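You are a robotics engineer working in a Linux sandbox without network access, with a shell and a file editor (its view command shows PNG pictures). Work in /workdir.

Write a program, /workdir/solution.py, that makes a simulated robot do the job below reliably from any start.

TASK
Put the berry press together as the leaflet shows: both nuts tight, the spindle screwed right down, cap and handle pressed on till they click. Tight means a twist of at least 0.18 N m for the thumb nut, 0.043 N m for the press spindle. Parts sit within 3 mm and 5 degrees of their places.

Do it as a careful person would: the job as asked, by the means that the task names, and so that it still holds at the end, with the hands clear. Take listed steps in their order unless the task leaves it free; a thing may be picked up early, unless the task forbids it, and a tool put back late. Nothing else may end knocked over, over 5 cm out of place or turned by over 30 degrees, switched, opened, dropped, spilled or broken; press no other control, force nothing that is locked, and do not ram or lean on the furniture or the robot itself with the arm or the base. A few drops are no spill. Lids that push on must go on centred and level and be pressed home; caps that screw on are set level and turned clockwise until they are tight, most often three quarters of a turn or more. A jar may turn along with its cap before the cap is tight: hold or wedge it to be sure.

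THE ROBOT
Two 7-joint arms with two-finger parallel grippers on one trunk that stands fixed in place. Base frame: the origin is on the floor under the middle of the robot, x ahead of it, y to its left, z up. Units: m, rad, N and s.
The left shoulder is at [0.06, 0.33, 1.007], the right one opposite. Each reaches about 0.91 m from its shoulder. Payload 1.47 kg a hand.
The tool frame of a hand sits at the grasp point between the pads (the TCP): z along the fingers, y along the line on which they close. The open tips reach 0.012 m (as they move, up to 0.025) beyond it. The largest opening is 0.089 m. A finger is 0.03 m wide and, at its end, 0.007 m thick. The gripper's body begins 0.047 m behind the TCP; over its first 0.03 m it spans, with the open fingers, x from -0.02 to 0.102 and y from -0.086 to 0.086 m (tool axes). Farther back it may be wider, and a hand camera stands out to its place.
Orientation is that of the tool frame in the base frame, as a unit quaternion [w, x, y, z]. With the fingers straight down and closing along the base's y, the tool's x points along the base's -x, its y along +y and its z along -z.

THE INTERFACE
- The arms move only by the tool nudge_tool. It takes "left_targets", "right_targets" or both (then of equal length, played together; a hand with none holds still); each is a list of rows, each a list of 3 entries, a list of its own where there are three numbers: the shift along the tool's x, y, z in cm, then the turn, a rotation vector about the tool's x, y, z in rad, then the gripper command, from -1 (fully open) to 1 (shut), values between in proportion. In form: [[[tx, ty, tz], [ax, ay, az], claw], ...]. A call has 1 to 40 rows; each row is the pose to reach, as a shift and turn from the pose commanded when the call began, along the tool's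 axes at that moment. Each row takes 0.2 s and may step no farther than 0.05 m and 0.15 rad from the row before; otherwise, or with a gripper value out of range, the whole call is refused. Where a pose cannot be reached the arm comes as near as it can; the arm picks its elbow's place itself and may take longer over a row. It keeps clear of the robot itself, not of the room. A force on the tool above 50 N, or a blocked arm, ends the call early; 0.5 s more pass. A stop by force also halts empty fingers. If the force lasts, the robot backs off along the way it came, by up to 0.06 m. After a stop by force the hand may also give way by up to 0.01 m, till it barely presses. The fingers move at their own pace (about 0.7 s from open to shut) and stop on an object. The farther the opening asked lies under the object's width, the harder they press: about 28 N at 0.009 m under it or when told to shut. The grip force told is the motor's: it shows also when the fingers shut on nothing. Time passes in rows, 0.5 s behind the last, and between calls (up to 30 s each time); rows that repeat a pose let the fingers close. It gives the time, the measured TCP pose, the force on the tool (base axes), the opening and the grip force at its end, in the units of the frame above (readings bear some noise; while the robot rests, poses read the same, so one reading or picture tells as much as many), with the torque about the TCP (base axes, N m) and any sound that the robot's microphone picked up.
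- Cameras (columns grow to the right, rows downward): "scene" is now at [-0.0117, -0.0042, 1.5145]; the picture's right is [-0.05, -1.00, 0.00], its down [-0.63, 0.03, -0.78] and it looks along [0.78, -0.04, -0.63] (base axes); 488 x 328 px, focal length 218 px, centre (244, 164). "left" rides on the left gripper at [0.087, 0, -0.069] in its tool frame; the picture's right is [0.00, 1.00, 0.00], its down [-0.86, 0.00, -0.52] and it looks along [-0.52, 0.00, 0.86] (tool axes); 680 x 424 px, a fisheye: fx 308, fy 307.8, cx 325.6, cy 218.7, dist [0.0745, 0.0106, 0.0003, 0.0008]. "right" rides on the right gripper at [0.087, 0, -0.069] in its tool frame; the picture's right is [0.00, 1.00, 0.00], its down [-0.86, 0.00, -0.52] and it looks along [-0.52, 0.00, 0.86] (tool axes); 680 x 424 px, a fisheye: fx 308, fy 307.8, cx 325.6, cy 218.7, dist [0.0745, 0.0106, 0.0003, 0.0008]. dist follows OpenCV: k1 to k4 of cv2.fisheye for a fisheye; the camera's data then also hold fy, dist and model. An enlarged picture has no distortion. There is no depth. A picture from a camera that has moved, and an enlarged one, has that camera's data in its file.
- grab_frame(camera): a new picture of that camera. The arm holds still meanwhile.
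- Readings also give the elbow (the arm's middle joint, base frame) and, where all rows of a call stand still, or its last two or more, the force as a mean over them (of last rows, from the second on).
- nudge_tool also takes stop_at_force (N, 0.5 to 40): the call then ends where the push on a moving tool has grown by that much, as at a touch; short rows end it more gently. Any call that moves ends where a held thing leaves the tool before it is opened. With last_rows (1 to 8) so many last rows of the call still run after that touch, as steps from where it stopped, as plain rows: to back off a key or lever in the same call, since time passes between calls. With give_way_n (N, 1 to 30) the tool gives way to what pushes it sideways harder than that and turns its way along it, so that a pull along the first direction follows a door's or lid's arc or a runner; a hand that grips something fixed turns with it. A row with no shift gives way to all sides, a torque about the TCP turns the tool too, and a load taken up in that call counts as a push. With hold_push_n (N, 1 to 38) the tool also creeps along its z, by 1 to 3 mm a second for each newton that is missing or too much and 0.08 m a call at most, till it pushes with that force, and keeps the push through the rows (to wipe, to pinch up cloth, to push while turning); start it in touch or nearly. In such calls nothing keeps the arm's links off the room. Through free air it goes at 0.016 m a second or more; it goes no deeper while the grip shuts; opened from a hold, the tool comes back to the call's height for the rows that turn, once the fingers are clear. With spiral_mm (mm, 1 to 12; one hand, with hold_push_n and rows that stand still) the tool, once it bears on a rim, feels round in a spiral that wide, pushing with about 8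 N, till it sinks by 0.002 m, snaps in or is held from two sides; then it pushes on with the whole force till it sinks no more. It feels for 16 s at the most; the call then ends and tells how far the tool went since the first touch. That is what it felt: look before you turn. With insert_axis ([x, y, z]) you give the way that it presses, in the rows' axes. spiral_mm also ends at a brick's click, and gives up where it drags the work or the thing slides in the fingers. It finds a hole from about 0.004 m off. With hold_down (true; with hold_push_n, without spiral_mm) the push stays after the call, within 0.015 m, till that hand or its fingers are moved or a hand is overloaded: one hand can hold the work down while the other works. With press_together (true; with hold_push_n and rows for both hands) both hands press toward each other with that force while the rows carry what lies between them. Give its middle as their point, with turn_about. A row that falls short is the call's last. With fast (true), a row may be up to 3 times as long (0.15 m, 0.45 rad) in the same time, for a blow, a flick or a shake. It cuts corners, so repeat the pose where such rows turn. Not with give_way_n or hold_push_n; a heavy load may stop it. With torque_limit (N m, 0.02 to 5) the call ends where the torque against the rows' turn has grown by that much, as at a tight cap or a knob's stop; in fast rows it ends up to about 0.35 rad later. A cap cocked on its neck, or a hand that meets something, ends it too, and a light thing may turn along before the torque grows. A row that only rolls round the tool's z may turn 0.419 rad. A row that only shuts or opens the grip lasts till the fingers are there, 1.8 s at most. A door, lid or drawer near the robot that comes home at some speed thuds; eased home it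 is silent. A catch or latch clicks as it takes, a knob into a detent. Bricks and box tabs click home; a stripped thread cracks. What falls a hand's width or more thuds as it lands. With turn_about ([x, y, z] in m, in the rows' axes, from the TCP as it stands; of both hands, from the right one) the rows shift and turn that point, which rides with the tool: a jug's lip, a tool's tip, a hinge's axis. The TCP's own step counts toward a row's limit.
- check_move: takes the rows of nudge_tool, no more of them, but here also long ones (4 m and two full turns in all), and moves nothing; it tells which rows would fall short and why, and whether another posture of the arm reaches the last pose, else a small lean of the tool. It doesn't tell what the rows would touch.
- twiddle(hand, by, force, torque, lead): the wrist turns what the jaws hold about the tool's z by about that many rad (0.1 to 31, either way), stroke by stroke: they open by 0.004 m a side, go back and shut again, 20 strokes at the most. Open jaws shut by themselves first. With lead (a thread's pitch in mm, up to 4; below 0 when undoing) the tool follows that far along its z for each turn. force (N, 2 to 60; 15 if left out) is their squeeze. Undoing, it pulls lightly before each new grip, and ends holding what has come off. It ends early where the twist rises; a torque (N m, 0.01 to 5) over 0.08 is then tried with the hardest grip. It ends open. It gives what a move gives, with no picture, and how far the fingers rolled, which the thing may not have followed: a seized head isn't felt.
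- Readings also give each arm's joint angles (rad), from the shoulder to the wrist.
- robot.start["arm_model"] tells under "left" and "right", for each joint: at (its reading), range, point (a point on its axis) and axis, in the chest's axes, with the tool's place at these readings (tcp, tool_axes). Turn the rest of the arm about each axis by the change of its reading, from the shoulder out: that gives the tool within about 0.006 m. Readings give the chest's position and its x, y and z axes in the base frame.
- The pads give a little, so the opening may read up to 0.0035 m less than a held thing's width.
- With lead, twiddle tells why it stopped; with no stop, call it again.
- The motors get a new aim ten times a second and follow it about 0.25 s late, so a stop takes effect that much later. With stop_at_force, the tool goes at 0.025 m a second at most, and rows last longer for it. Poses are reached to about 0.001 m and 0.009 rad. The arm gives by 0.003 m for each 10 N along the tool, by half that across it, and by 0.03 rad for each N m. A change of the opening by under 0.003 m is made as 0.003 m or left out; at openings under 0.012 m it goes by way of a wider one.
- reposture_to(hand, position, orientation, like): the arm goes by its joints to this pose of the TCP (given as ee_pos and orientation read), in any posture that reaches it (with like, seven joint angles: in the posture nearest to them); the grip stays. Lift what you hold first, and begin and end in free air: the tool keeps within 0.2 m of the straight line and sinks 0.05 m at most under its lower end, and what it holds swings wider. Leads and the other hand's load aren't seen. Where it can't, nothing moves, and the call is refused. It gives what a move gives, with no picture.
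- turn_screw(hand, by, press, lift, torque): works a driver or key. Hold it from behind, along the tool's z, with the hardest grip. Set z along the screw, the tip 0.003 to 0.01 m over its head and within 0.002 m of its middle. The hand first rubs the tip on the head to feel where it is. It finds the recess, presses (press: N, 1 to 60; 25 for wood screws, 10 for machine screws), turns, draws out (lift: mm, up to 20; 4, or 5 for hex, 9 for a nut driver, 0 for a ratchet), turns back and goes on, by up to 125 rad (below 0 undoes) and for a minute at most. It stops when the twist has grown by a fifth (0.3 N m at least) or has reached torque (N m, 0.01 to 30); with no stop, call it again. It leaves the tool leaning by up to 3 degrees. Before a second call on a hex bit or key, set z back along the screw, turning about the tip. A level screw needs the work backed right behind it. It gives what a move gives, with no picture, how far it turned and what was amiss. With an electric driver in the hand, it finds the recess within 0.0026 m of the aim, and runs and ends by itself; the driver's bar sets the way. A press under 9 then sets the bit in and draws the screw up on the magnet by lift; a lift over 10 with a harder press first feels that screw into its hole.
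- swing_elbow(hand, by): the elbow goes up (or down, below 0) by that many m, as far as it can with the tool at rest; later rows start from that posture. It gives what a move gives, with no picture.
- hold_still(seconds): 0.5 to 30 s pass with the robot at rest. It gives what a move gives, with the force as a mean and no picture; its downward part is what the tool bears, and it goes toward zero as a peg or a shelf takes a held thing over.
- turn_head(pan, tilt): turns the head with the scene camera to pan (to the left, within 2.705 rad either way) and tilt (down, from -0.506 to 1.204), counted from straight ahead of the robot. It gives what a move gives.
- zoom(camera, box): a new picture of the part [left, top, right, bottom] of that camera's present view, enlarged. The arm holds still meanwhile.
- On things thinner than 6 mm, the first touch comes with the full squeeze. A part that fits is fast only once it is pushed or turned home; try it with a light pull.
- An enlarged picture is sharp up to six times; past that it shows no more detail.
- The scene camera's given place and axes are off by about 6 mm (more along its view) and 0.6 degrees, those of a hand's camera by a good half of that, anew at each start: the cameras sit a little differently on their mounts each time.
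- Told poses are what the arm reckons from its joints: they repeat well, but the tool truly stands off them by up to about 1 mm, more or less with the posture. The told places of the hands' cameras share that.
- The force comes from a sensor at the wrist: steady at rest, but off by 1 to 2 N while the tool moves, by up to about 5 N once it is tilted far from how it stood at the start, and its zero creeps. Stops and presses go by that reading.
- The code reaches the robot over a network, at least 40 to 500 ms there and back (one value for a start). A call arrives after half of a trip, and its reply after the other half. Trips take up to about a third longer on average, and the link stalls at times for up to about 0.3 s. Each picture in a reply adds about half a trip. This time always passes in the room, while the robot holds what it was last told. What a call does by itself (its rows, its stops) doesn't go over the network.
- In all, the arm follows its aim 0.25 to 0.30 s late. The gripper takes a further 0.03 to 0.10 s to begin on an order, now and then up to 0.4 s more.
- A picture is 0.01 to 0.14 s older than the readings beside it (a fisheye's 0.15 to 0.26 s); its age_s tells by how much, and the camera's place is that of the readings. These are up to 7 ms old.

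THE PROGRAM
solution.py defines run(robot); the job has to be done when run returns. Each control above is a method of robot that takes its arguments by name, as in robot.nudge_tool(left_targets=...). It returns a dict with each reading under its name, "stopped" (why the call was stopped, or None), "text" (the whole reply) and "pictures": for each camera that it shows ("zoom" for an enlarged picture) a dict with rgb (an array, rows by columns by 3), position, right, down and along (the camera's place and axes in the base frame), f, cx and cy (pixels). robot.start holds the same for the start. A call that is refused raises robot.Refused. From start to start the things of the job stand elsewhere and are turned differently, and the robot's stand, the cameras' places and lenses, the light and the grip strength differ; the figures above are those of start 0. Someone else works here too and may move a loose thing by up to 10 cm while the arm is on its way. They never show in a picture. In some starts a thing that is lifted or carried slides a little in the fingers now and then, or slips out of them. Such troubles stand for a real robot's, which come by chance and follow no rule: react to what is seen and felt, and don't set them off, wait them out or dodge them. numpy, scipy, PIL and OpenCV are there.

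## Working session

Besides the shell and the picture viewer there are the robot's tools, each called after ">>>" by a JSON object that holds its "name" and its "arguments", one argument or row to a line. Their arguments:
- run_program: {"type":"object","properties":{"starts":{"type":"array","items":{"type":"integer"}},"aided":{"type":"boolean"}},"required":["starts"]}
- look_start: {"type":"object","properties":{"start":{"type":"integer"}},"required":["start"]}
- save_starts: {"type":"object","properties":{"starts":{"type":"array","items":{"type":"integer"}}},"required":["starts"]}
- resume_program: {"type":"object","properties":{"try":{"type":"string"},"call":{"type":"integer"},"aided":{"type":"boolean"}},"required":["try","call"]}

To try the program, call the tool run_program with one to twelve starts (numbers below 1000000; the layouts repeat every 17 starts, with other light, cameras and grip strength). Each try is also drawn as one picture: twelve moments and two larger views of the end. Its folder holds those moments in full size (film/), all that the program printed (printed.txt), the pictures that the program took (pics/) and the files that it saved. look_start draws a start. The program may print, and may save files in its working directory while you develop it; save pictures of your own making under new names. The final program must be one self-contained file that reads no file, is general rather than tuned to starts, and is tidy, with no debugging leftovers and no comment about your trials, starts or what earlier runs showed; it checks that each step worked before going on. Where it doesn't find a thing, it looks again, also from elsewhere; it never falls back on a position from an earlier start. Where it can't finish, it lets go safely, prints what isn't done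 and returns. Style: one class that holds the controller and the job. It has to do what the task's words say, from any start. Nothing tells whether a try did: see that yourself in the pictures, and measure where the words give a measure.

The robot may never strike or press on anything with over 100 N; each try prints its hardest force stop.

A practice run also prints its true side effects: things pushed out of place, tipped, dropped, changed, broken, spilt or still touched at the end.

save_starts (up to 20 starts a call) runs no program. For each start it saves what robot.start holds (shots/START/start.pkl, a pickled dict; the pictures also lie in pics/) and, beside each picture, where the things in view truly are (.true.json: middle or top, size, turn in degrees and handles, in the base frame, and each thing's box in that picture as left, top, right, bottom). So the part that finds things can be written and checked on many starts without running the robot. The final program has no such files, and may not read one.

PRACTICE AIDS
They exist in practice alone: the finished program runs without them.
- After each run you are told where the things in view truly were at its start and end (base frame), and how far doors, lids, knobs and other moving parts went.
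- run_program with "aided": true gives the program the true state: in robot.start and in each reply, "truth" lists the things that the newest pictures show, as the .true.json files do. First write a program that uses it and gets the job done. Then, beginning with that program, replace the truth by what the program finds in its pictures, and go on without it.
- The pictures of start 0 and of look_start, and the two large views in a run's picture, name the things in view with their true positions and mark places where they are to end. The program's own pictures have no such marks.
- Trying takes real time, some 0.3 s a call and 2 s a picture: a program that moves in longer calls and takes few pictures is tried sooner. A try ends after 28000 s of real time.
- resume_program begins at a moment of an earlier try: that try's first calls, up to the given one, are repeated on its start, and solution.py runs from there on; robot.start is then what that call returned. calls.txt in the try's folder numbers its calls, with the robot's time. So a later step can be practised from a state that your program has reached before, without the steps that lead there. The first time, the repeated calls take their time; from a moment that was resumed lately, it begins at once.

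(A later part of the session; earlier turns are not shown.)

```bash
cd /workdir && cat dev/p5_robot.py
```

```text
class BerryPress:
    """Drives both arms and puts the berry press together.

    A step that goes wrong raises RuntimeError; the part is then looked for and the step is tried again."""

    def __init__(self, robot):
        self.robot = robot
        self.reading = dict(robot.start)
        self.lens = {hand: {key: robot.start["pictures"][hand][key] for key in ("f", "cx", "cy", "dist")} for hand in SHOULDERS}
        self.gap = {hand: WIDEST for hand in SHOULDERS}
        self.mount = {hand: MOUNT for hand in SHOULDERS}
        self.hand = None        # the hand at work; the other one is parked
        self.load = None        # the part in that hand, and its pose in the tool's frame
        self.span = 0.0         # the opening at which it was gripped
        self.tone = {}          # the table's colour in each camera
        self.table = None       # the height of the table's top
        self.top = None         # its outline
        self.things = {}        # the poses of all that stands on it
        self.hosts = {}         # for a thing that sits in or on another one, that one's name
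        self.lost = {}          # the things that have to be looked for, and where they were last
        self.doubts = {}        # how often in a row a thing was not recognised where it should be
        self.awkward = []       # poses in which a part could not be gripped as needed
        self.posture = {}       # each arm's joint angles when it is parked
        self.sounds = []        # what has been heard

    # ------------------------------------------------------------ moving

    def call(self, control, **arguments):
        reply = getattr(self.robot, control)(**arguments)
        self.reading.update(reply)
        self.sounds.append(reply.get("heard") or "")
        return reply

    def tool(self):
        w, x, y, z = self.reading[self.hand + "_orientation"]
        return pose(self.reading[self.hand + "_ee_pos"], Rotation.from_quat([x, y, z, w]).as_rotvec())

    def force(self):
        return np.array(self.reading[self.hand + "_ft_force"])

    def opening(self):
        return self.reading[self.hand + "_opening"]

    def route(self, ways, step, turn_step=0.14, dwell=1):
        """The tool's poses on straight lines from where it is through the given poses."""
        roll = self.reading[self.hand + "_joint angles"][6] * (1 if self.hand == "left" else -1)
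        here, poses = coordinates(self.hand, self.tool(), roll), []
        for way in ways:
            there = coordinates(self.hand, way)
            change = there - here
            count = int(max(norm(change[:3]) / step, np.hypot(change[3], norm(change[4:])) / turn_step)) + 1
            poses += [upright(c[:3], c[3], c[4:]) for c in np.linspace(here, there, count + 1)[1:]] + [way] * dwell
            here = there
        return poses

    def rows(self, poses):
        claw = float(np.clip(1 - 2 * self.gap[self.hand] / WIDEST, -1, 1))
        rows, turn = [], np.zeros(3)
        for step in inv(self.tool()) @ np.array(poses):
            short = turn_of(step)
            turn = min(short, short - 2 * np.pi * unit(short), key=lambda option: norm(option - turn))
            rows.append([(step[:3, 3] * 100).tolist(), turn.tolist(), claw])
        return {self.hand + "_targets": rows}

    def play(self, poses, **options):
        """Runs the poses as rows; gives the reason for a stop, or None."""
        for first in range(0, len(poses), 40):
            stopped = self.call("nudge_tool", **self.rows(poses[first:first + 40]), **options)["stopped"]
            if self.load and ("left the tool" in (stopped or "") or self.opening() < self.span / 2):
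                name, self.load = self.load[0], None
                self.lost[name] = self.tool()[:3, 3]
                raise RuntimeError(f"the {name} slipped out of the fingers")
            if stopped:
                return stopped
        return None

    def move(self, *ways, step=0.045):
        stopped = self.play(self.route(ways, step))
        if stopped:
            raise RuntimeError(stopped)

    def feel(self, goal, force, step=0.004):
        """Moves toward the goal until something is touched; gives whether it was."""
        stopped = self.play(self.route([goal], step, dwell=0), stop_at_force=force)
        if stopped and "as was asked" not in stopped:
            raise RuntimeError(stopped)
        return bool(stopped)

    def set_fingers(self, gap):
        self.gap[self.hand] = min(gap, WIDEST)
        self.play([self.tool()] * 2)

    def use(self, hand):
        """Parks the hand at work, if it is another one, and goes on with this one."""
        if self.hand not in (None, hand):
            self.park()
        self.hand = hand

    def park(self):
        """Takes the hand to its side of the table, and the arm back to its usual posture."""
        hand = self.hand
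        T = upright(SHOULDERS[hand] * [1, 1.4, 1] + [0.36, 0, 0.09], 0.0)
        stopped = self.play(self.route(self.clear_way(T), 0.045))
        if stopped and self.tool()[2, 3] < 1.0:
            raise RuntimeError(stopped)
        joints = np.array(self.reading[hand + "_joint angles"])
        usual = self.posture.setdefault(hand, joints)
        if not self.load and (stopped or np.abs(joints - usual).max() > 0.6):
            self.call("reposture_to", hand=hand, position=T[:3, 3].tolist(), orientation=[0, 1, 0, 0], like=usual.tolist())

    # ------------------------------------------------------------ keeping clear

    def cloud(self, *without):
        """Points on all the things that stand about, but for those named; the lowest first."""
        points = np.vstack([np.zeros((0, 3))] + [apply(T, surface(kind_of(name))[:, :3])
                                                 for name, T in self.things.items() if name not in without])
        return points[np.argsort(points[:, 2])]

    def carried(self):
        """The solids of the part in the hand, in the tool's frame."""
        return placed(MODELS[kind_of(self.load[0])]["solids"], self.load[1]) if self.load else []

    def clearance(self, hand, T, opening, cloud, carried=()):
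        """The least room between the hand at T (with the solids that it carries) and the cloud or the table."""
        room = np.inf
        for solid in placed([*finger_solids(opening), *HAND_BODY, *carried], T) + [forearm_solid(hand, T)]:
            bottom = lowest(solid)
            near = cloud[bisect.bisect(cloud[:, 2], bottom - 0.03):]
            near = near[(near - solid["T"][:3, 3]) ** 2 @ np.ones(3) < (norm(solid["half"]) + 0.03) ** 2]
            room = min(room, bottom - (self.table or 0) + 2 * MM, distance(near, [solid]).min() if len(near) else room)
        return room

    def spare_room(self, goal):
        """A function that tells, for a pose on the way to the goal, how much more room there is than is needed."""
        hand, start, cloud, carried = self.hand, self.tool(), self.cloud(), self.carried()
        opening = self.opening() if self.load else max(self.opening(), self.gap[hand])
        ends = [(T, max(self.clearance(hand, T, opening, cloud, carried), 0) - 1.5 * MM) for T in (start, goal)]

        def spare(T):
            needs = [room + 0.25 * norm((T - end)[:2, 3]) + 0.03 * norm(turn_of(inv(end) @ T)) for end, room in ends]
            return self.clearance(hand, T, opening, cloud, carried) - min(0.025, *needs)

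        return spare

    def clear_way(self, goal):
        """The corners of the lowest way to the goal that is clear."""
        start, spare, best = self.tool(), self.spare_room(goal), (-np.inf, None)
        for height in np.arange(min(start[2, 3], goal[2, 3]), max(1.17, start[2, 3] + 0.01), 0.035):
            ways = [drawn_in(self.hand, moved(T, UP * (height - T[2, 3]))) for T in (start, goal) if height > T[2, 3] + MM]
            least = np.inf
            for T in self.route(ways + [goal], 0.02, 0.2, dwell=0):
                least = min(least, spare(T))
                if least <= best[0]:
                    break
            else:
                best = least, ways + [goal]
            if best[0] >= 0:
                break
        return best[1]

    def travel(self, goal):
        """Goes to the goal by a clear way; a load is carried low for as long as there is room."""
        climb = (goal - self.tool())[2, 3]
        if self.load and climb > 0.05:
            spare, level = self.spare_room(goal), self.route([moved(goal, -UP * climb)], 0.02, 0.2, dwell=0)
            low = list(itertools.takewhile(lambda T: spare(T) >= 0, level))
            if len(low) > 6:
                self.move(low[-4])
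        self.move(*self.clear_way(goal))

    # ------------------------------------------------------------ looking

    def picture(self, box):
        """An enlarged picture from the working hand's camera."""
        hand = self.hand
        shot = self.call("zoom", camera=hand, box=[int(round(edge)) for edge in box])["pictures"]["zoom"]
        axes = Rotation.from_matrix(np.array([shot["right"], shot["down"], shot["along"]]).T)
        tool, rgb = pose(self.tool()[:3, 3], axes.as_rotvec()) @ inv(pose(turn=turn_of(MOUNT))), np.asarray(shot["rgb"])
        return dict(camera=hand, rgb=rgb, soft=cv2.GaussianBlur(rgb.astype(np.float32), (0, 0), 0.8), f=shot["f"],
                    centre=np.array([shot["cx"], shot["cy"]]) - 0.5, tool=tool, T=tool @ self.mount[hand],
                    fingers=placed(finger_solids(self.opening()), inv(self.mount[hand])),
                    load=placed(self.carried(), inv(self.mount[hand])))

    def look_at(self, points, margin=0.01):
        """An enlarged picture from the working hand that takes in the points."""
        seen, lens = apply(inv(self.tool() @ self.mount[self.hand]), points), self.lens[self.hand]
        angle = np.arctan2(np.hypot(seen[:, 0], seen[:, 1]), seen[:, 2])[:, None]
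        bent = angle * (1 + sum(k * angle ** (2 * n + 2) for n, k in enumerate(lens["dist"])))
        pixels = np.clip(unit(seen[:, :2]) * bent * lens["f"] + [lens["cx"], lens["cy"]], (70, 0), (590, 424))
        middle, size = (pixels.max(0) + pixels.min(0)) / 2, np.ptp(pixels, axis=0).max() / 2
        size = max(size + margin * lens["f"] / np.linalg.norm(seen, axis=1).mean(), 60)
        half = np.minimum(size, np.minimum(middle, (680, 424) - middle).clip(20))
        return self.picture(np.clip([*(middle - half), *(middle + half)], 0, [680, 424, 680, 424]))

    def points_of(self, name):
        return apply(self.things[name], surface(kind_of(name))[:200, :3])

    def covers(self, view, *without):
        """The solids that may hide something in a view, in its camera's frame."""
        solids = view["fingers"] + view["load"]
        for name, T in self.things.items():
            seen_as = inv(view["T"]) @ T
            if name not in without:
                solids += [solid for solid in placed(MODELS[kind_of(name)]["solids"], seen_as) if in_sight(view, solid)]
        return solids

    def prepare(self, view, *without):
        """Sorts the pixels by paint, and marks those that the known things explain."""
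        if "maps" not in view:
            view["maps"] = paint_maps(view, self.tone[view["camera"]])
        view["free"] = np.ones(view["rgb"].shape[:2], np.float32)
        blank(view, self.covers(view, *without))

    def fit(self, name, T, views, reach, lift=1.5 * MM, tilt=1e-4, spin=0.1, without=(), padding=0):
        """The pose near T at which the thing's edges fit the views, and how much of its outline was found."""
        covers = {id(view): self.covers(view, name, *without) for view in views}
        x, support = align(MODELS[kind_of(name)], views, lambda x, view: inv(view["T"]) @ moved(T, x[:3], x[3:]),
                           [reach, reach, lift, tilt, tilt, spin], reach, lambda view: covers[id(view)], padding)
        return moved(T, x[:3], x[3:]), support

    def family(self, name):
        """A thing and all that sits in or on it."""
        return [name] + [member for part, host in self.hosts.items() if host == name for member in self.family(part)]

    def note(self, name, T):
        """Takes a thing's new pose; what sits in or on it goes along."""
        change = T @ inv(self.things.setdefault(name, T))
        self.things.update({member: change @ self.things[member] for member in self.family(name)})

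    def forget(self, name):
        self.hosts.pop(name, None)
        return self.things.pop(name, None)

    def vacant(self, name, host, seats):
        """The poses of those seats that no other part of the kind has taken."""
        others = [T for other, T in self.things.items() if other != name and kind_of(other) == kind_of(name)]
        poses = [self.things[host] @ seat for seat in seats] if host in self.things else []
        return [T for T in poses if all(norm((T - other)[:3, 3]) > 0.025 for other in others)]

    def search(self, name, views, table, without=()):
        """The best place for the thing, standing as usual, that one of the views shows: its merit and its pose."""
        found, lift = [], 0.012 if not self.table else 2 * MM if self.mount[self.hand] is MOUNT else 0.3 * MM
        for view in views:
            self.prepare(view, name, *without)
            found += [(*guess, view) for guess in guesses(kind_of(name), *RESTS[kind_of(name)][0], view, table)[:3]]
        best, reach = (0.0, None), max(4 * MM, 0.09 * np.abs(surface(kind_of(name))[:, :2]).max())
        for _, T, view in sorted(found, key=lambda guess: -guess[0])[:8]:
            for _ in range(2):
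                T, support = self.fit(name, T, [view], reach, lift, without=without)
            best = max(best, (support * likeness(kind_of(name), view, T)[0], T), key=lambda guess: guess[0])
        return best

    def spot(self, name, views, least):
        """Searches the views for a loose part that stands on the table as usual; notes it if it is found."""
        merit, T = self.search(name, views, self.table)
        log('    spot', name, '%.2f' % merit, T is not None and show(T))
        if merit > least:
            self.things[name] = T

    def spot_stand(self, name, views):
        """Searches the views for the rack or the block, which may have been moved with what stands in them."""
        members = self.family(name)
        if name in self.things:
            T, support = self.fit(name, self.things[name], views, 4 * MM, 0.3 * MM)
            if support > 0.5:
                self.note(name, T)
                return True
        shape = "full rack" if name == "rack" and (len(members) > 5 or name not in self.things) else name
        merit, T = self.search(shape, views, self.table, members)
        log('    spot stand', name, '%.2f' % merit, T is not None and show(T))
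        if merit > 0.35:
            before = self.things.get(name, T)
            self.note(name, min(turned(T, RESTS[shape][0][1]), key=lambda option: norm(option - before)))
        return merit > 0.35

    # ------------------------------------------------------------ getting to know the table

    def overview(self, hand, x, y):
        """A picture from high over this point of the table."""
        self.use(hand)
        if not self.load:
            self.gap[hand] = WIDEST
        self.travel(drawn_in(hand, upright((x, y, 1.09), 0.0, (0.45, 0))))
        return self.picture((121, 0, 531, 290))

    def sweep(self, x):
        """Pictures of the whole table, from a row of points at that distance."""
        views = []
        for hand, side in ("left", 1), ("right", -1):
            views += [self.overview(hand, x, side * y) for y in (0.42, 0.12)]
            self.tone.setdefault(hand, table_tone(views[-2:]))
        return views

    def find_pan(self, views):
        """The bowl gives the pan's middle; the posts give its turn, and the spout which way round it is."""
        members = self.family("pan")
        for height in [self.table] if self.table else [0.74, 0.71, 0.77, 0.68, 0.80]:
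            merit, bowl = self.search("bowl", views, height, members)
            if merit > 0.15:
                view = min(views, key=lambda view: norm(project(view, apply(inv(view["T"]), bowl[:3, 3])) - view["centre"]))
                fits = [self.fit("pan", bowl @ at(degrees=degrees), [view], 6 * MM, 0.01, 0.004, without=members)
                        for degrees in range(0, 180, 5)]
                T, support = max(fits, key=lambda fit: fit[1])
                if support > (0.6 if len(members) < 4 else 0.4):
                    spout = [sum(likeness("spout", view, turn)[0] for view in views) for turn in turned(T, 180)]
                    self.note("pan", turned(T, 180)[np.argmax(spout)])
                    self.table = self.table or T[2, 3]
                    return True
        return False

    def find_leaflet(self, views):
        """The leaflet stands in the way of the arms and shows pictures of the parts, so it has to be known."""
        for view in views:
            self.prepare(view, "leaflet")
        shifts, found = np.mgrid[-0.3:0.3:0.012, -0.4:0.4:0.012, 0:1].reshape(3, -1).T, []
        for yaw in np.arange(-0.7, 0.7, 0.05):
            T = flat(0.85, 0, self.table, yaw)
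            scores = sum(likeness("leaflet", view, T, shifts) for view in views)
            found.append((scores.max(), moved(T, shifts[scores.argmax()])))
        fits = [self.fit("leaflet", T, views, 0.025) for _, T in sorted(found, key=lambda guess: -guess[0])[:4]]
        self.things["leaflet"] = self.fit("leaflet", max(fits, key=lambda fit: fit[1])[0], views, 0.008)[0]

    def find_top(self, views):
        spots = np.mgrid[0.2:1.1:0.01, -0.9:0.9:0.01, 0:1].T[0] + UP * self.table
        bare = np.zeros(spots.shape[:2], bool)
        for view in views:
            where = project(view, apply(inv(view["T"]), spots)).astype(np.float32)
            bare |= cv2.remap(cv2.blur(view["maps"]["table"], (9, 9)), where, None, cv2.INTER_NEAREST) > 0.9
        pieces, _ = ndimage.label(bare)
        self.top = spatial.ConvexHull(spots[pieces == np.bincount(pieces[bare]).argmax(), :2]).equations

    def inside_top(self, points):
        """How far inside the table's edge each point lies."""
        return -(np.asarray(points)[..., :2] @ self.top[:, :2].T + self.top[:, 2]).max(-1)

    def find_things(self, views):
        """Finds what is still missing, the surest matches first; gives whether all is known now."""
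        if "rack" not in self.things and self.spot_stand("rack", views):
            self.things.update(zip(STAVES, (self.things["rack"] @ slot for slot in RACK_SLOTS)))
            self.hosts.update(dict.fromkeys(STAVES, "rack"))
        if "block" not in self.things:
            self.spot_stand("block", views)
        parts = ["yoke", "hoop", "ram", "cap", "handle", *NUTS, "sieve", "spindle"]
        for least, name in itertools.product((0.45, 0.3), parts):
            if name not in self.things:
                self.spot(name, views, least)
        return all(name in self.things for name in ["rack", "block", *parts])

    def survey(self):
        """Finds the table and all things on it, from further viewpoints where need be; gives the pictures."""
        self.use("right")
        self.park()
        views = []
        for x in 0.56, 0.46, 0.66:
            latest = self.sweep(x)
            views += latest
            if "pan" not in self.things and self.find_pan(latest):
                self.find_top(latest)
                self.find_leaflet(latest[1::2])
            if "pan" in self.things and self.find_things(latest):
                break
        if "pan" not in self.things or "rack" not in self.things:
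            raise RuntimeError("the pan and the rack were not both found")
        return views
```

```bash
cd /workdir && cat dev/p6_job.py
```

```text
    def room_at(self, points, *without, avoid=()):
        """How far, seen from above, each point lies from all things and from the table's edge."""
        taken = spatial.cKDTree(np.vstack([self.cloud(*without), *avoid])[:, :2])
        return np.minimum(taken.query(points[..., :2], distance_upper_bound=0.1)[0], self.inside_top(points))

    def touch_table(self):
        """Feels the table's height with the fingertips, at a free spot near the pan."""
        hand, cloud = self.hand, self.cloud()
        spots = np.mgrid[0.3:0.8:0.02, -0.6:0.6:0.02, 0:1].reshape(3, -1).T + UP * self.table
        spots = spots[self.room_at(spots) > 0.045]
        poses = np.array([upright(spot + UP * (fingertip(0) + 0.018), bearing(hand, spot)) for spot in spots])
        costs = strain(hand, poses, 0, self.table) + np.linalg.norm(spots - self.things["pan"][:3, 3], axis=1)
        for T in poses[np.argsort(costs)[:np.isfinite(costs).sum()]]:
            if self.clearance(hand, T, 0, cloud) > 0.019:
                self.gap[hand] = 0
                self.travel(T)
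                if self.feel(moved(T, -UP * 0.035), 2.5, step=0.002):
                    self.table = self.tool()[2, 3] - fingertip(0)
                    self.move(moved(T, UP * 0.02))
                    return
        raise RuntimeError("the table was not felt")

    def calibrate(self, hand):
        """Finds how the camera sits on the hand, from pictures of the pan with the wrist rolled four ways."""
        self.use(hand)
        self.touch_table()
        self.gap[hand], views, pan = WIDEST, [], self.things["pan"]
        above = drawn_in(hand, upright(pan[:3, 3] + UP * 0.28, 0), 0.95)[:3, 3]
        for roll in -2.2, -0.75, 0.75, 2.2:
            self.travel(upright(above, bearing(hand, above) + roll))
            views.append(self.look_at(apply(pan, ring(115, FLOOR)[:, :3]), 0.02))
        pan, mount = flat(*pan[:2, 3], self.table, yaw_of(pan)), self.mount[hand]
        for reach in 9 * MM, 4 * MM, 2 * MM, 1.5 * MM:
            def poses(x):
                return moved(mount, x[:3], x[3:6]), moved(pan, (*x[6:8], 0), x[8:])

            def seen_as(x, view):
                camera, thing = poses(x)
                return inv(view["tool"] @ camera) @ thing

            x, support = align(MODELS["pan"], views, seen_as, [0.004] * 3 + [0.007] * 3 + [0.01, 0.01, 0.003, 0.003, 0.03],
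                               reach, lambda view: view["fingers"])
            mount, pan = poses(x)
        if support < 0.6:
            raise RuntimeError(f"the {hand} camera could not be calibrated")
        self.mount[hand], self.things["pan"] = mount, flat(*pan[:2, 3], self.table, yaw_of(pan))

    def refine(self, views):
        """Fits all things anew to older views, now that the cameras' places are known."""
        for view in views:
            view["T"] = view["tool"] @ self.mount[view["camera"]]
        for name in [name for name in self.things if name != "pan" and name not in self.hosts]:
            shape, T = "full rack" if name == "rack" else name, resting(kind_of(name), self.things[name], self.table)
            for reach in 8 * MM, 3 * MM:
                T, _ = self.fit(shape, T, views, reach, lift=0.5 * MM, without=self.family(name))
            self.note(name, T)

    # ------------------------------------------------------------ keeping track of things

    def locate(self, name, reach=4 * MM):
        """Looks closely at a thing and brings its pose up to date; gives False if it had to be searched for."""
        kind, known = kind_of(name), self.things[name]
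        view = self.look_at(self.points_of(name), reach + 0.008)
        lift = 1.5 * MM if name in ("pan", "yoke", "hoop") else 0.3 * MM
        tilt = 0.04 if name == "spindle" and name in self.hosts else 0.004
        if name != "pan" and name not in self.hosts and norm(resting(kind, known, self.table) - known) < 6 * MM:
            known, tilt = resting(kind, known, self.table), 1e-4
        shifts = [0 * UP] + [heading(k * np.pi / 3) * share * reach for share in (0.6, 1.7) for k in range(6)]
        best = 0.0, None
        for shift, degrees in itertools.product(shifts, (0, 20, -20) if kind == "nut" else (0,)):
            T = self.fit(name, moved(known @ at(degrees=degrees), shift), [view], reach, lift, tilt)[0]
            T, support = self.fit(name, T, [view], 1.5 * MM, lift, tilt)
            best = max(best, (support - 5 * norm(shift), T), key=lambda fit: fit[0])
            if best[0] > 0.72:
                break
        log('    locate', name, '%.2f' % best[0])
        doubts = self.doubts.pop(name, 0)
        if best[0] > 0.42 - 0.07 * min(doubts, 2):
            self.note(name, best[1])
            return True
        self.lost[name], self.doubts[name] = known[:3, 3], doubts + 1
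        self.look_for(name)
        return False

    def circle(self, point, radius):
        """Pictures, from three sides, of all that lies within the radius of a point."""
        self.use(self.hand if self.load else "left" if point[1] > 0 else "right")
        if not self.load:
            self.gap[self.hand] = WIDEST
        views = []
        for yaw in bearing(self.hand, point) + np.array([-2.0, 0.0, 2.0]):
            T = drawn_in(self.hand, upright((*(point + 0.08 * heading(yaw))[:2], self.table + 0.34), yaw), 0.95)
            camera = T @ MOUNT
            self.travel(drawn_in(self.hand, moved(T, turn=swing(camera[:3, :3] @ (0, -0.2, 0.98), unit(point - camera[:3, 3])))))
            views.append(self.look_at(point + radius * np.vstack([camera[:3, :2].T, -camera[:3, :2].T])))
        return views

    def look_for(self, name):
        """Searches for a lost thing: where it should be, round about there, and then all over the table."""
        last = self.lost[name][:2]
        spots = sorted(itertools.product((0.5, 0.72), (-0.45, -0.15, 0.15, 0.45)), key=lambda spot: norm(spot - last))
        found = name in self.things and self.find_closely(name)
        for spot in last, *spots:
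            if found:
                break
            views = self.circle(np.array([*spot, self.table + 0.03]), 0.22)
            if name == "pan":
                found = self.find_pan(views)
            elif name in ("rack", "block"):
                found = self.spot_stand(name, views)
            else:
                self.forget(name)
                if kind_of(name) in STANDS:
                    self.spot_stand(STANDS[kind_of(name)][0], views)
                found = self.find_part(name, views, 0.01) and self.find_closely(name)
        if not found:
            raise RuntimeError(f"the {name} was not found")
        del self.lost[name]

    def find_closely(self, name):
        if kind_of(name) not in SEATS or len(self.family(name)) > 1:
            return False
        points = self.points_of(name)
        middle = points.mean(0)
        return self.find_part(name, self.circle(middle, np.linalg.norm(points - middle, axis=1).max() + 0.02), 0.022)

    def find_part(self, name, views, least):
        """Searches the views for a part that may lie anyhow; gives whether it was found."""
        kind, before, rng = kind_of(name), self.forget(name), np.random.default_rng(int(self.reading["t"]))
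        padding = 0.25 * len(views) * (len(MODELS[kind]["edges"]) + len(MODELS[kind]["limbs"]))
        for view in views:
            self.prepare(view)
            top = slab(900, 900, -20, 0, inv(view["T"]) @ flat(0.6, 0, self.table), "table")
            weigh(view, self.covers(view) + [top], paints_of(kind), self.inside_top)

        def shown(T):
            return evidence(kind, views, T[None, :3, :3], T[None, :3, 3], 400)[0]

        def rated(T, bonus=1.0, lift=3 * MM, tilt=0.15, host=None):
            for reach in 4 * MM, 2 * MM:
                T, support = self.fit(name, T, views, reach, lift, tilt, 0.15, padding=padding)
            sunk = max((resting(kind, T, self.table) - T)[2, 3], 0) / (2 * MM)
            return bonus * support ** 2 * shown(T) / (1 + sunk ** 2), T, host

        def best(count):
            return [T for _, T, _ in sorted(found, key=lambda option: -option[0])[:count]]

        found = [rated(T) for T in hunt(kind, views, rng)[:16] + [before] * (before is not None)]
        for count in 4, 4, 3, 2, 2, 1:
            found += [rated(jolted(kind, T, rng)) for T in best(count) for _ in range(4)]
        free = best(1)[0]
        lying = [turned_about_middle(kind, settled(kind, free, rest, self.table), UP * np.radians(degrees))
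                 for rest, period in RESTS[kind] for degrees in range(0, period or 1, 30)]
        found += [rated(T, 1.25, 0.2 * MM, 1e-4) for T in lying if shown(T) > 0.5 * shown(free)]
        for host, seats, _ in [places[kind] for places in (STANDS, SEATS) if kind in places]:
            found += [rated(T, 1.4, 1.5 * MM, 0.02, host) for T in self.vacant(name, host, seats)]
        merit, T, host = max(found, key=lambda option: option[0])
        log('    find part', name, '%.3f' % merit, host, show(T), 'free %.3f' % max(option[0] for option in found[:80]))
        if merit > least:
            self.things[name] = T
            if host:
                self.hosts[name] = host
        return merit > least

    def check_load(self, held):
        """Looks whether the part still sits in the fingers as it was gripped, and allows for a slide or a swing."""
        name, camera, down = self.load[0], inv(self.mount[self.hand]), -self.tool()[2, :3]
        pivot = at(z=17) @ pose(turn=(0, np.arctan2(down[0], down[2]), 0))
        view = self.look_at(apply(self.tool() @ held, surface(kind_of(name))[:200, :3]), 0.018)
        covers = self.covers(dict(view, load=[]))

        def slid(x):
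            return pivot @ pose(x[:3], x[3:]) @ inv(pivot) @ held

        def fitted(slide, swung, freedom, penalty):
            """Only the numbers that have the freedom are taken over; the others take up the grip's small errors."""
            x, spread = np.array([0, 0, slide, 0, swung, 0]), np.maximum(freedom, [0.3 * MM] * 3 + [0.005] * 3)
            for reach in max(1.5 * MM, 1.5 * freedom[2]), 1.5 * MM:
                step, support = align(MODELS[kind_of(name)], [view], lambda step, _: camera @ slid(x + step), spread, reach,
                                      lambda _: covers)
                x = x + step
            log('    load', penalty, rel(pose(x[:3], x[3:])), '%.2f' % support)
            return support - penalty, slid(x * (np.array(freedom) > 0))

        fits = [fitted(0, 0, [0] * 6, 0)]
        if fits[0][0] < 0.8:
            fits += [fitted(slide * MM, 0, [0, 0, 2 * MM, 0, 0, 0], 0.08) for slide in (3, 6, 10)]
        if max(fit[0] for fit in fits) < 0.45:
            fits += [fitted(slide * MM, swung, [MM, 0, 3 * MM, 0, 0.1, 0], 0.22)
                     for slide in (0, 7) for swung in (-0.4, -0.2, -0.07, 0.07, 0.2, 0.4)]
        self.load = name, max(fits, key=lambda fit: fit[0])[1]

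    # ------------------------------------------------------------ taking and setting down

    def reaches(self, hand, ways):
        """Asks the robot whether the hand gets through these poses."""
        self.use(hand)
        try:
            reply = self.call("check_move", **self.rows(self.route(ways, 0.3, 0.7, dwell=0)[:40]))
        except self.robot.Refused:
            return False
        return "short" not in reply["text"]

    def fits_in(self, hand, T, opening, cloud):
        """Whether the open hand has room at T and on its way there."""
        ways = T, backed(T, 0.03), drawn_in(hand, backed(T, 0.06), 0.985)
        return all(self.clearance(hand, way, opening, cloud) > 2.5 * MM for way in ways)

    def plans(self, name, goals, final, rise):
        """Ways to take a part to one of the goals in one grip, the easiest first."""
        kind, cloud = kind_of(name), self.cloud(name)
        starts, options, found = turned(self.things[name], SYMMETRY[kind]), [], []
        if kind == "stave":
            starts = np.vstack([starts, starts @ at(z=95) @ UPSIDE_DOWN])
        for hand, (grip, width, cost) in itertools.product(SHOULDERS, grips(kind, final)):
            taking = strain(hand, starts @ grip, width + ROOM, self.table)
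            if taking.min() < np.inf:
                setting = strain(hand, goals @ grip, width + ROOM, self.table, rise) + np.linspace(0, 0.3, len(goals)) * (not final)
                cost += 0.1 * (hand != self.hand)
                options.append((cost + taking.min() + setting.min(), cost, hand, grip, width, taking, setting))

        def easiest(poses, costs):
            for index in np.argsort(costs)[:min(np.isfinite(costs).sum(), 14)]:
                if self.fits_in(hand, poses[index] @ grip, width + ROOM, cloud):
                    return poses[index], costs[index]
            return None, np.inf

        for least, cost, hand, grip, width, taking, setting in sorted(options, key=lambda option: option[0])[:400]:
            found.sort(key=lambda plan: plan[0])
            while found and found[0][0] <= least:
                yield found.pop(0)[1:]
            if least < np.inf:
                start, taken = easiest(starts, taking)
                goal, set_down = easiest(goals, setting) if start is not None else (None, np.inf)
                if goal is not None:
                    found.append((cost + taken + set_down, hand, start, grip, width, goal))
        yield from (plan[1:] for plan in sorted(found, key=lambda plan: plan[0]))

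    def take(self, name, goals, final, depth=0.0):
        """Grips a part in a way that suits one of the goals; gives that goal, or None if no grip does."""
        for hand, start, grip, width, goal in itertools.islice(self.plans(name, goals, final, depth + 0.02), 12):
            over = [drawn_in(hand, moved(T @ grip, UP * 0.1)) for T in (start, goal)]
            if self.reaches(hand, [over[0], start @ grip, *over, moved(goal @ grip, UP * (depth + 0.005)), goal @ grip]):
                self.things[name] = start
                self.grip(name, grip, width)
                return goal
        return None

    def grip(self, name, grip, width):
        self.gap[self.hand], planned = width + ROOM, self.things[name] @ grip
        self.travel(drawn_in(self.hand, backed(planned, 0.06), 0.985))
        if not self.locate(name):
            raise RuntimeError(f"the {name} has been moved")
        found = self.things[name] @ grip
        T = moved(planned, (found - planned)[:3, 3], (0, 0, yaw_of(found @ inv(planned))))
        self.move(backed(T, 0.03), step=0.02)
        self.feel(T, 5, step=0.005)
        if norm(self.tool()[:3, 3] - T[:3, 3]) > 2.5 * MM:
            raise RuntimeError(f"the fingers did not get to the {name}")
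        self.set_fingers(0)
        if not max(width - 4.5 * MM, 1.5 * MM) < self.opening() < width + 3 * MM:
            self.set_fingers(width + ROOM)
            raise RuntimeError(f"the fingers did not close on the {name}")
        self.load, self.span = (name, moved(inv(grip), (inv(self.tool()) @ T)[:3, 3] * [1, 0, 1])), self.opening()
        self.forget(name)

    def lift(self, height):
        if self.feel(drawn_in(self.hand, moved(self.tool(), UP * height), 0.995), 18, step=0.005):
            raise RuntimeError(f"the {self.load[0]} is stuck")

    def let_go(self, host=None):
        name, held = self.load
        self.things[name], self.load = self.tool() @ held, None
        if host:
            self.hosts[name] = host
        self.set_fingers(self.span + ROOM + 2 * MM)
        self.move(drawn_in(self.hand, backed(self.tool(), 0.05), 0.99), step=0.02)

    def lower_into(self, host, seat, depth):
        """Lowers the part in the hand to its seat, a pose in the host's frame, feeling round for it if it catches."""
        name, held = self.load

        def tool_for(rise):
            return moved(self.things[host] @ seat @ inv(self.load[1]), UP * rise)

        def seated(force):
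            touched = self.feel(tool_for(-0.008 - 0.0005 * force), force, step=0.002)
            log('OFF', self.load[0], touched, rel(inv(self.things[host] @ seat) @ self.tool() @ self.load[1]))
            return (self.tool() - tool_for(0))[2, 3] < np.clip(0.4 * depth, 3.5 * MM, 8 * MM)

        for attempt in range(4):
            self.travel(drawn_in(self.hand, tool_for(depth + 0.018), 0.99))
            self.check_load(held)
            if not self.locate(host):
                continue
            self.move(tool_for(depth + 0.013), tool_for(depth + 0.007), step=0.01)
            if norm((self.tool() - tool_for(0))[:2, 3]) > 3 * MM:
                break
            if seated(4) or seated(8):
                return
            if attempt:
                self.play([self.tool()] * 3, hold_push_n=7, spiral_mm=2 + attempt, insert_axis=(-self.tool()[2, :3]).tolist())
                if seated(5):
                    return
            self.lift((tool_for(depth + 0.015) - self.tool())[2, 3])
        raise RuntimeError(f"the {name} did not go into its place")

    def deliver(self, goal, host, depth):
        """Sets the part in the hand down at the goal, on the table or in a host; one that may roll is looked at again."""
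        name, held = self.load
        if host:
            self.lower_into(host, inv(self.things[host]) @ goal, depth)
        else:
            self.travel(moved(goal @ inv(held), UP * 0.03))
            self.check_load(held)
            self.move(moved(goal @ inv(self.load[1]), UP * 0.01), step=0.01)
            self.feel(moved(goal @ inv(self.load[1]), -UP * 0.012), 3, step=0.002)
        self.let_go(host)
        self.things[name] = moved(goal, (self.things[name] - goal)[:3, 3] * [1, 1, 0])
        if self.tool()[2, 2] > -0.9:
            self.park()
        if abs(goal[2, 2]) < 0.99:
            self.lost[name] = goal[:3, 3]
            self.look_for(name)

    def places_for(self, name, rest, period, avoid=()):
        """Poses in which the part can lie on the table that way with room around it, and that room."""
        rest = resting(kind_of(name), moved(rest, -rest[:3, 3]), self.table)
        turns = [flat(yaw=yaw) @ rest for yaw in np.radians(range(0, period or 1, 30))]
        spots = np.mgrid[0.3:0.8:0.025, -0.55:0.55:0.025, 0:1].reshape(3, -1).T
        points = np.array([apply(T, surface(kind_of(name))[:50, :3]) for T in turns])
        rooms = self.room_at(points[:, None] + spots[:, None], name, avoid=avoid).min(-1)
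        return [(moved(turns[turn], spots[spot]), min(rooms[turn, spot], 0.06)) for turn, spot in np.argwhere(rooms > 0.02)]

    def carry(self, name, places, host=None, depth=0.0):
        """Carries a part to one of the places, in whatever grip; gives whether there was one."""
        goals = [goal for T in places for goal in alike(kind_of(name), T)]
        goal = self.take(name, np.array(goals), False, depth) if goals else None
        if goal is not None:
            self.lift(0.04)
            self.deliver(goal, host, depth)
        return goal is not None

    def handiest(self, name, places, goals, final):
        """Those of the places (pairs of pose and room) from which one grip takes the part to a goal, the best first."""
        kind = kind_of(name)
        places = [(T, room) for T, room in places
                  if all(norm((T - other)[:3, 3]) + 0.05 * norm((T - other)[:3, 2]) > 0.04 for other in self.awkward)]
        if not places or not len(goals):
            return []
        poses, costs = np.array([alike(kind, T) for T, _ in places]), np.inf
        goals = np.vstack([alike(kind, T) for T in goals])
        for hand, (grip, width, cost) in itertools.product(SHOULDERS, grips(kind, final)):
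            cost += strain(hand, goals @ grip, width + ROOM, self.table, 0.02).min()
            if cost < np.inf:
                costs = np.minimum(costs, cost + strain(hand, poses.reshape(-1, 4, 4) @ grip, width + ROOM, self.table))
        costs = np.broadcast_to(costs, poses[..., 0, 0].size).reshape(len(places), -1).min(1) - [10 * room for _, room in places]
        return [places[index][0] for index in np.argsort(costs)[:min(np.isfinite(costs).sum(), 150)]]

    def stage(self, name, goals):
        """Moves a part one step nearer to where a hand can take it in a grip that suits the goals.

        Best is a hole that holds it upright, then upright on the table; else it is laid so that it can be stood up."""
        kind, onward = kind_of(name), []
        self.awkward.append(self.things[name])
        for host, seats, depth in dict(stave=[STANDS["stave"]], spindle=[SEATS["spindle"], STANDS["spindle"]]).get(kind, []):
            places = self.handiest(name, [(T, 0) for T in self.vacant(name, host, seats)], goals, True)
            if self.carry(name, places, host, depth * MM):
                return
            onward += places
        for rest, period in sorted(RESTS[kind], key=lambda rest: -rest[0][2, 2]):
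            final = rest[2, 2] > 0.99
            places = self.handiest(name, self.places_for(name, rest, period), goals if final else onward, final)
            if self.carry(name, places):
                return
            onward += places[::10]
        raise RuntimeError(f"no grip was found on the {name}")

    def put_away(self):
        """Sets the part in the hand down again, in its stand or on a free part of the table."""
        (name, held), cloud = self.load, self.cloud()
        host, seats, depth = STANDS.get(kind_of(name), (None, [], 0))
        options = [(0.0, T, host, depth * MM) for T in self.vacant(name, host, seats)]
        for number, (rest, period) in enumerate(RESTS[kind_of(name)]):
            options += [(1 + number - 10 * room + norm((T - self.tool())[:2, 3]), T, None, 0)
                        for T, room in self.places_for(name, rest, period)]
        options = sorted(options, key=lambda option: option[0])
        for _, T, host, depth in options:
            goals = turned(T, SYMMETRY[kind_of(name)] or 30)
            costs = strain(self.hand, goals @ inv(held), self.span + ROOM, self.table)
            if costs.min() < np.inf and self.fits_in(self.hand, goals[costs.argmin()] @ inv(held), self.span + ROOM, cloud):
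                return self.deliver(goals[costs.argmin()], host, depth)
        raise RuntimeError(f"there is no room to set the {name} down")

    # ------------------------------------------------------------ bringing the pan within reach

    def shortfall(self, pan):
        """By how much the arms are too short for the work on a pan that stands there."""
        def lack(hand, place):
            return max(stretch(hand, upright((pan @ place)[:3, 3], 0)) - 0.965, 0) * (UPPER_ARM + FOREARM)

        staves = max(lack("left", at(degrees=45 * k) @ at(SLOT, 0, 215)) for k in range(8))
        nuts = sum(min(lack(hand, at(side * POST, 0, 260)) for hand in SHOULDERS) for side in (1, -1))
        return staves + nuts + lack("right", at(z=305))

    def wall_grips(self):
        """For each way that the pan can be pulled, a hand and its pose with the fingers astride a slot's outer wall."""
        pan, cloud, found = self.things["pan"], self.cloud(), []
        cloud = cloud[cloud[:, 2] > pan[2, 3] + 0.08]
        for slot in SLOTS:
            poses = turned(pan @ slot @ at(7.4, 0, 3, 90), 180) @ DOWN @ at(z=-25)
            options = [(cost, hand, T) for hand in SHOULDERS for cost, T in zip(strain(hand, poses, ROOM, self.table), poses)]
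            for cost, hand, T in sorted(options, key=lambda option: option[0]):
                if cost < np.inf and self.clearance(hand, T, ROOM, cloud) > 3 * MM:
                    found.append((yaw_of(pan @ slot), cost, hand, T))
                    break
        return found

    def best_pull(self):
        """The straight pull that does most good: the hand, its grip, the shift, and the loose parts in the way."""
        pan, best = self.things["pan"], None
        trees = {name: spatial.cKDTree(apply(T, surface(kind_of(name))[:, :3])[:, :2]) for name, T in self.things.items()
                 if name != "pan" and name not in self.hosts}
        body, feet = self.points_of("pan")[:, :2], apply(pan, ring(110, 0, count=12)[:, :3])
        body = np.vstack([body, apply(pan, ring(116, 0, count=8, arc=(-22.5, 337.5))[:, :3])[:, :2]])
        rims, now = self.wall_grips(), {name: tree.query(body)[0].min() for name, tree in trees.items()}

        for way in np.radians(range(0, 360, 6)):
            near = [(abs(wrap(way - rim[0])) * 2 + 0.3 * rim[1], *rim[2:]) for rim in rims if abs(wrap(way - rim[0])) < 0.4]
            blocking = set()
            for length in np.arange(0.01, 0.25, 0.01) if near else ():
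                effort, hand, grip = min(near, key=lambda rim: rim[0])
                shift = heading(way) * length
                ahead = np.vstack([body, apply(grip, [(x, y, 0) for x in (-0.015, 0.015) for y in (-0.014, 0.014)])[:, :2]])
                rooms = {name: tree.query(ahead + shift[:2])[0].min() for name, tree in trees.items()}
                blocking |= {name for name in rooms if rooms[name] < min(0.018, now[name] - MM)}
                if blocking & {"rack", "block", "leaflet"} or self.inside_top(feet + shift).min() < 0.02:
                    break
                crowding = sum(max(0.045 - rooms[name], 0) for name in rooms if name not in blocking)
                cost = 60 * self.shortfall(moved(pan, shift)) + 0.3 * effort + length + 0.4 * len(blocking) + 8 * crowding
                if cost < (best[0] if best else 60 * self.shortfall(pan)):
                    best = cost, hand, grip, shift, set(blocking)
        return best and best[1:]

    def pull_pan(self, hand, grip, shift):
        self.use(hand)
        self.gap[hand], grip = 0.008, inv(self.things["pan"]) @ grip
        self.travel(drawn_in(hand, backed(self.things["pan"] @ grip, 0.07)))
        if not self.locate("pan"):
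            raise RuntimeError("the pan has been moved")
        T = self.things["pan"] @ grip
        self.move(backed(T, 0.025), step=0.02)
        self.feel(T, 5)
        self.set_fingers(0)
        start = self.tool()
        self.move(moved(start, unit(shift) * 0.01), step=0.004)
        give = moved(start, unit(shift) * 0.01)[:3, 3] - self.tool()[:3, 3]
        try:
            self.move(moved(start, unit(shift) * 0.01), moved(start, shift), step=0.006)
        finally:
            self.move(moved(self.tool(), -give), step=0.004)
            self.note("pan", moved(self.things["pan"], (self.tool() - start)[:3, 3] * [1, 1, 0]))
            self.set_fingers(0.008)
            self.move(backed(self.tool(), 0.07), step=0.02)
        self.locate("pan", 8 * MM)

    def bring_pan_near(self):
        for _ in range(3):
            pull = self.best_pull()
            if not pull:
                return
            hand, grip, shift, blocking = pull
            way = [self.points_of("pan") + share * shift for share in (0.5, 1, 1.3)]
            for name in blocking:
                places = self.places_for(name, self.things[name], SYMMETRY[kind_of(name)], way)
                places.sort(key=lambda place: norm((place[0] - self.things[name])[:3, 3]) - 8 * place[1])
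                if not self.carry(name, [T for T, _ in places[:20]]):
                    raise RuntimeError(f"the {name} could not be moved out of the pan's way")
            self.pull_pan(hand, grip, shift)
```

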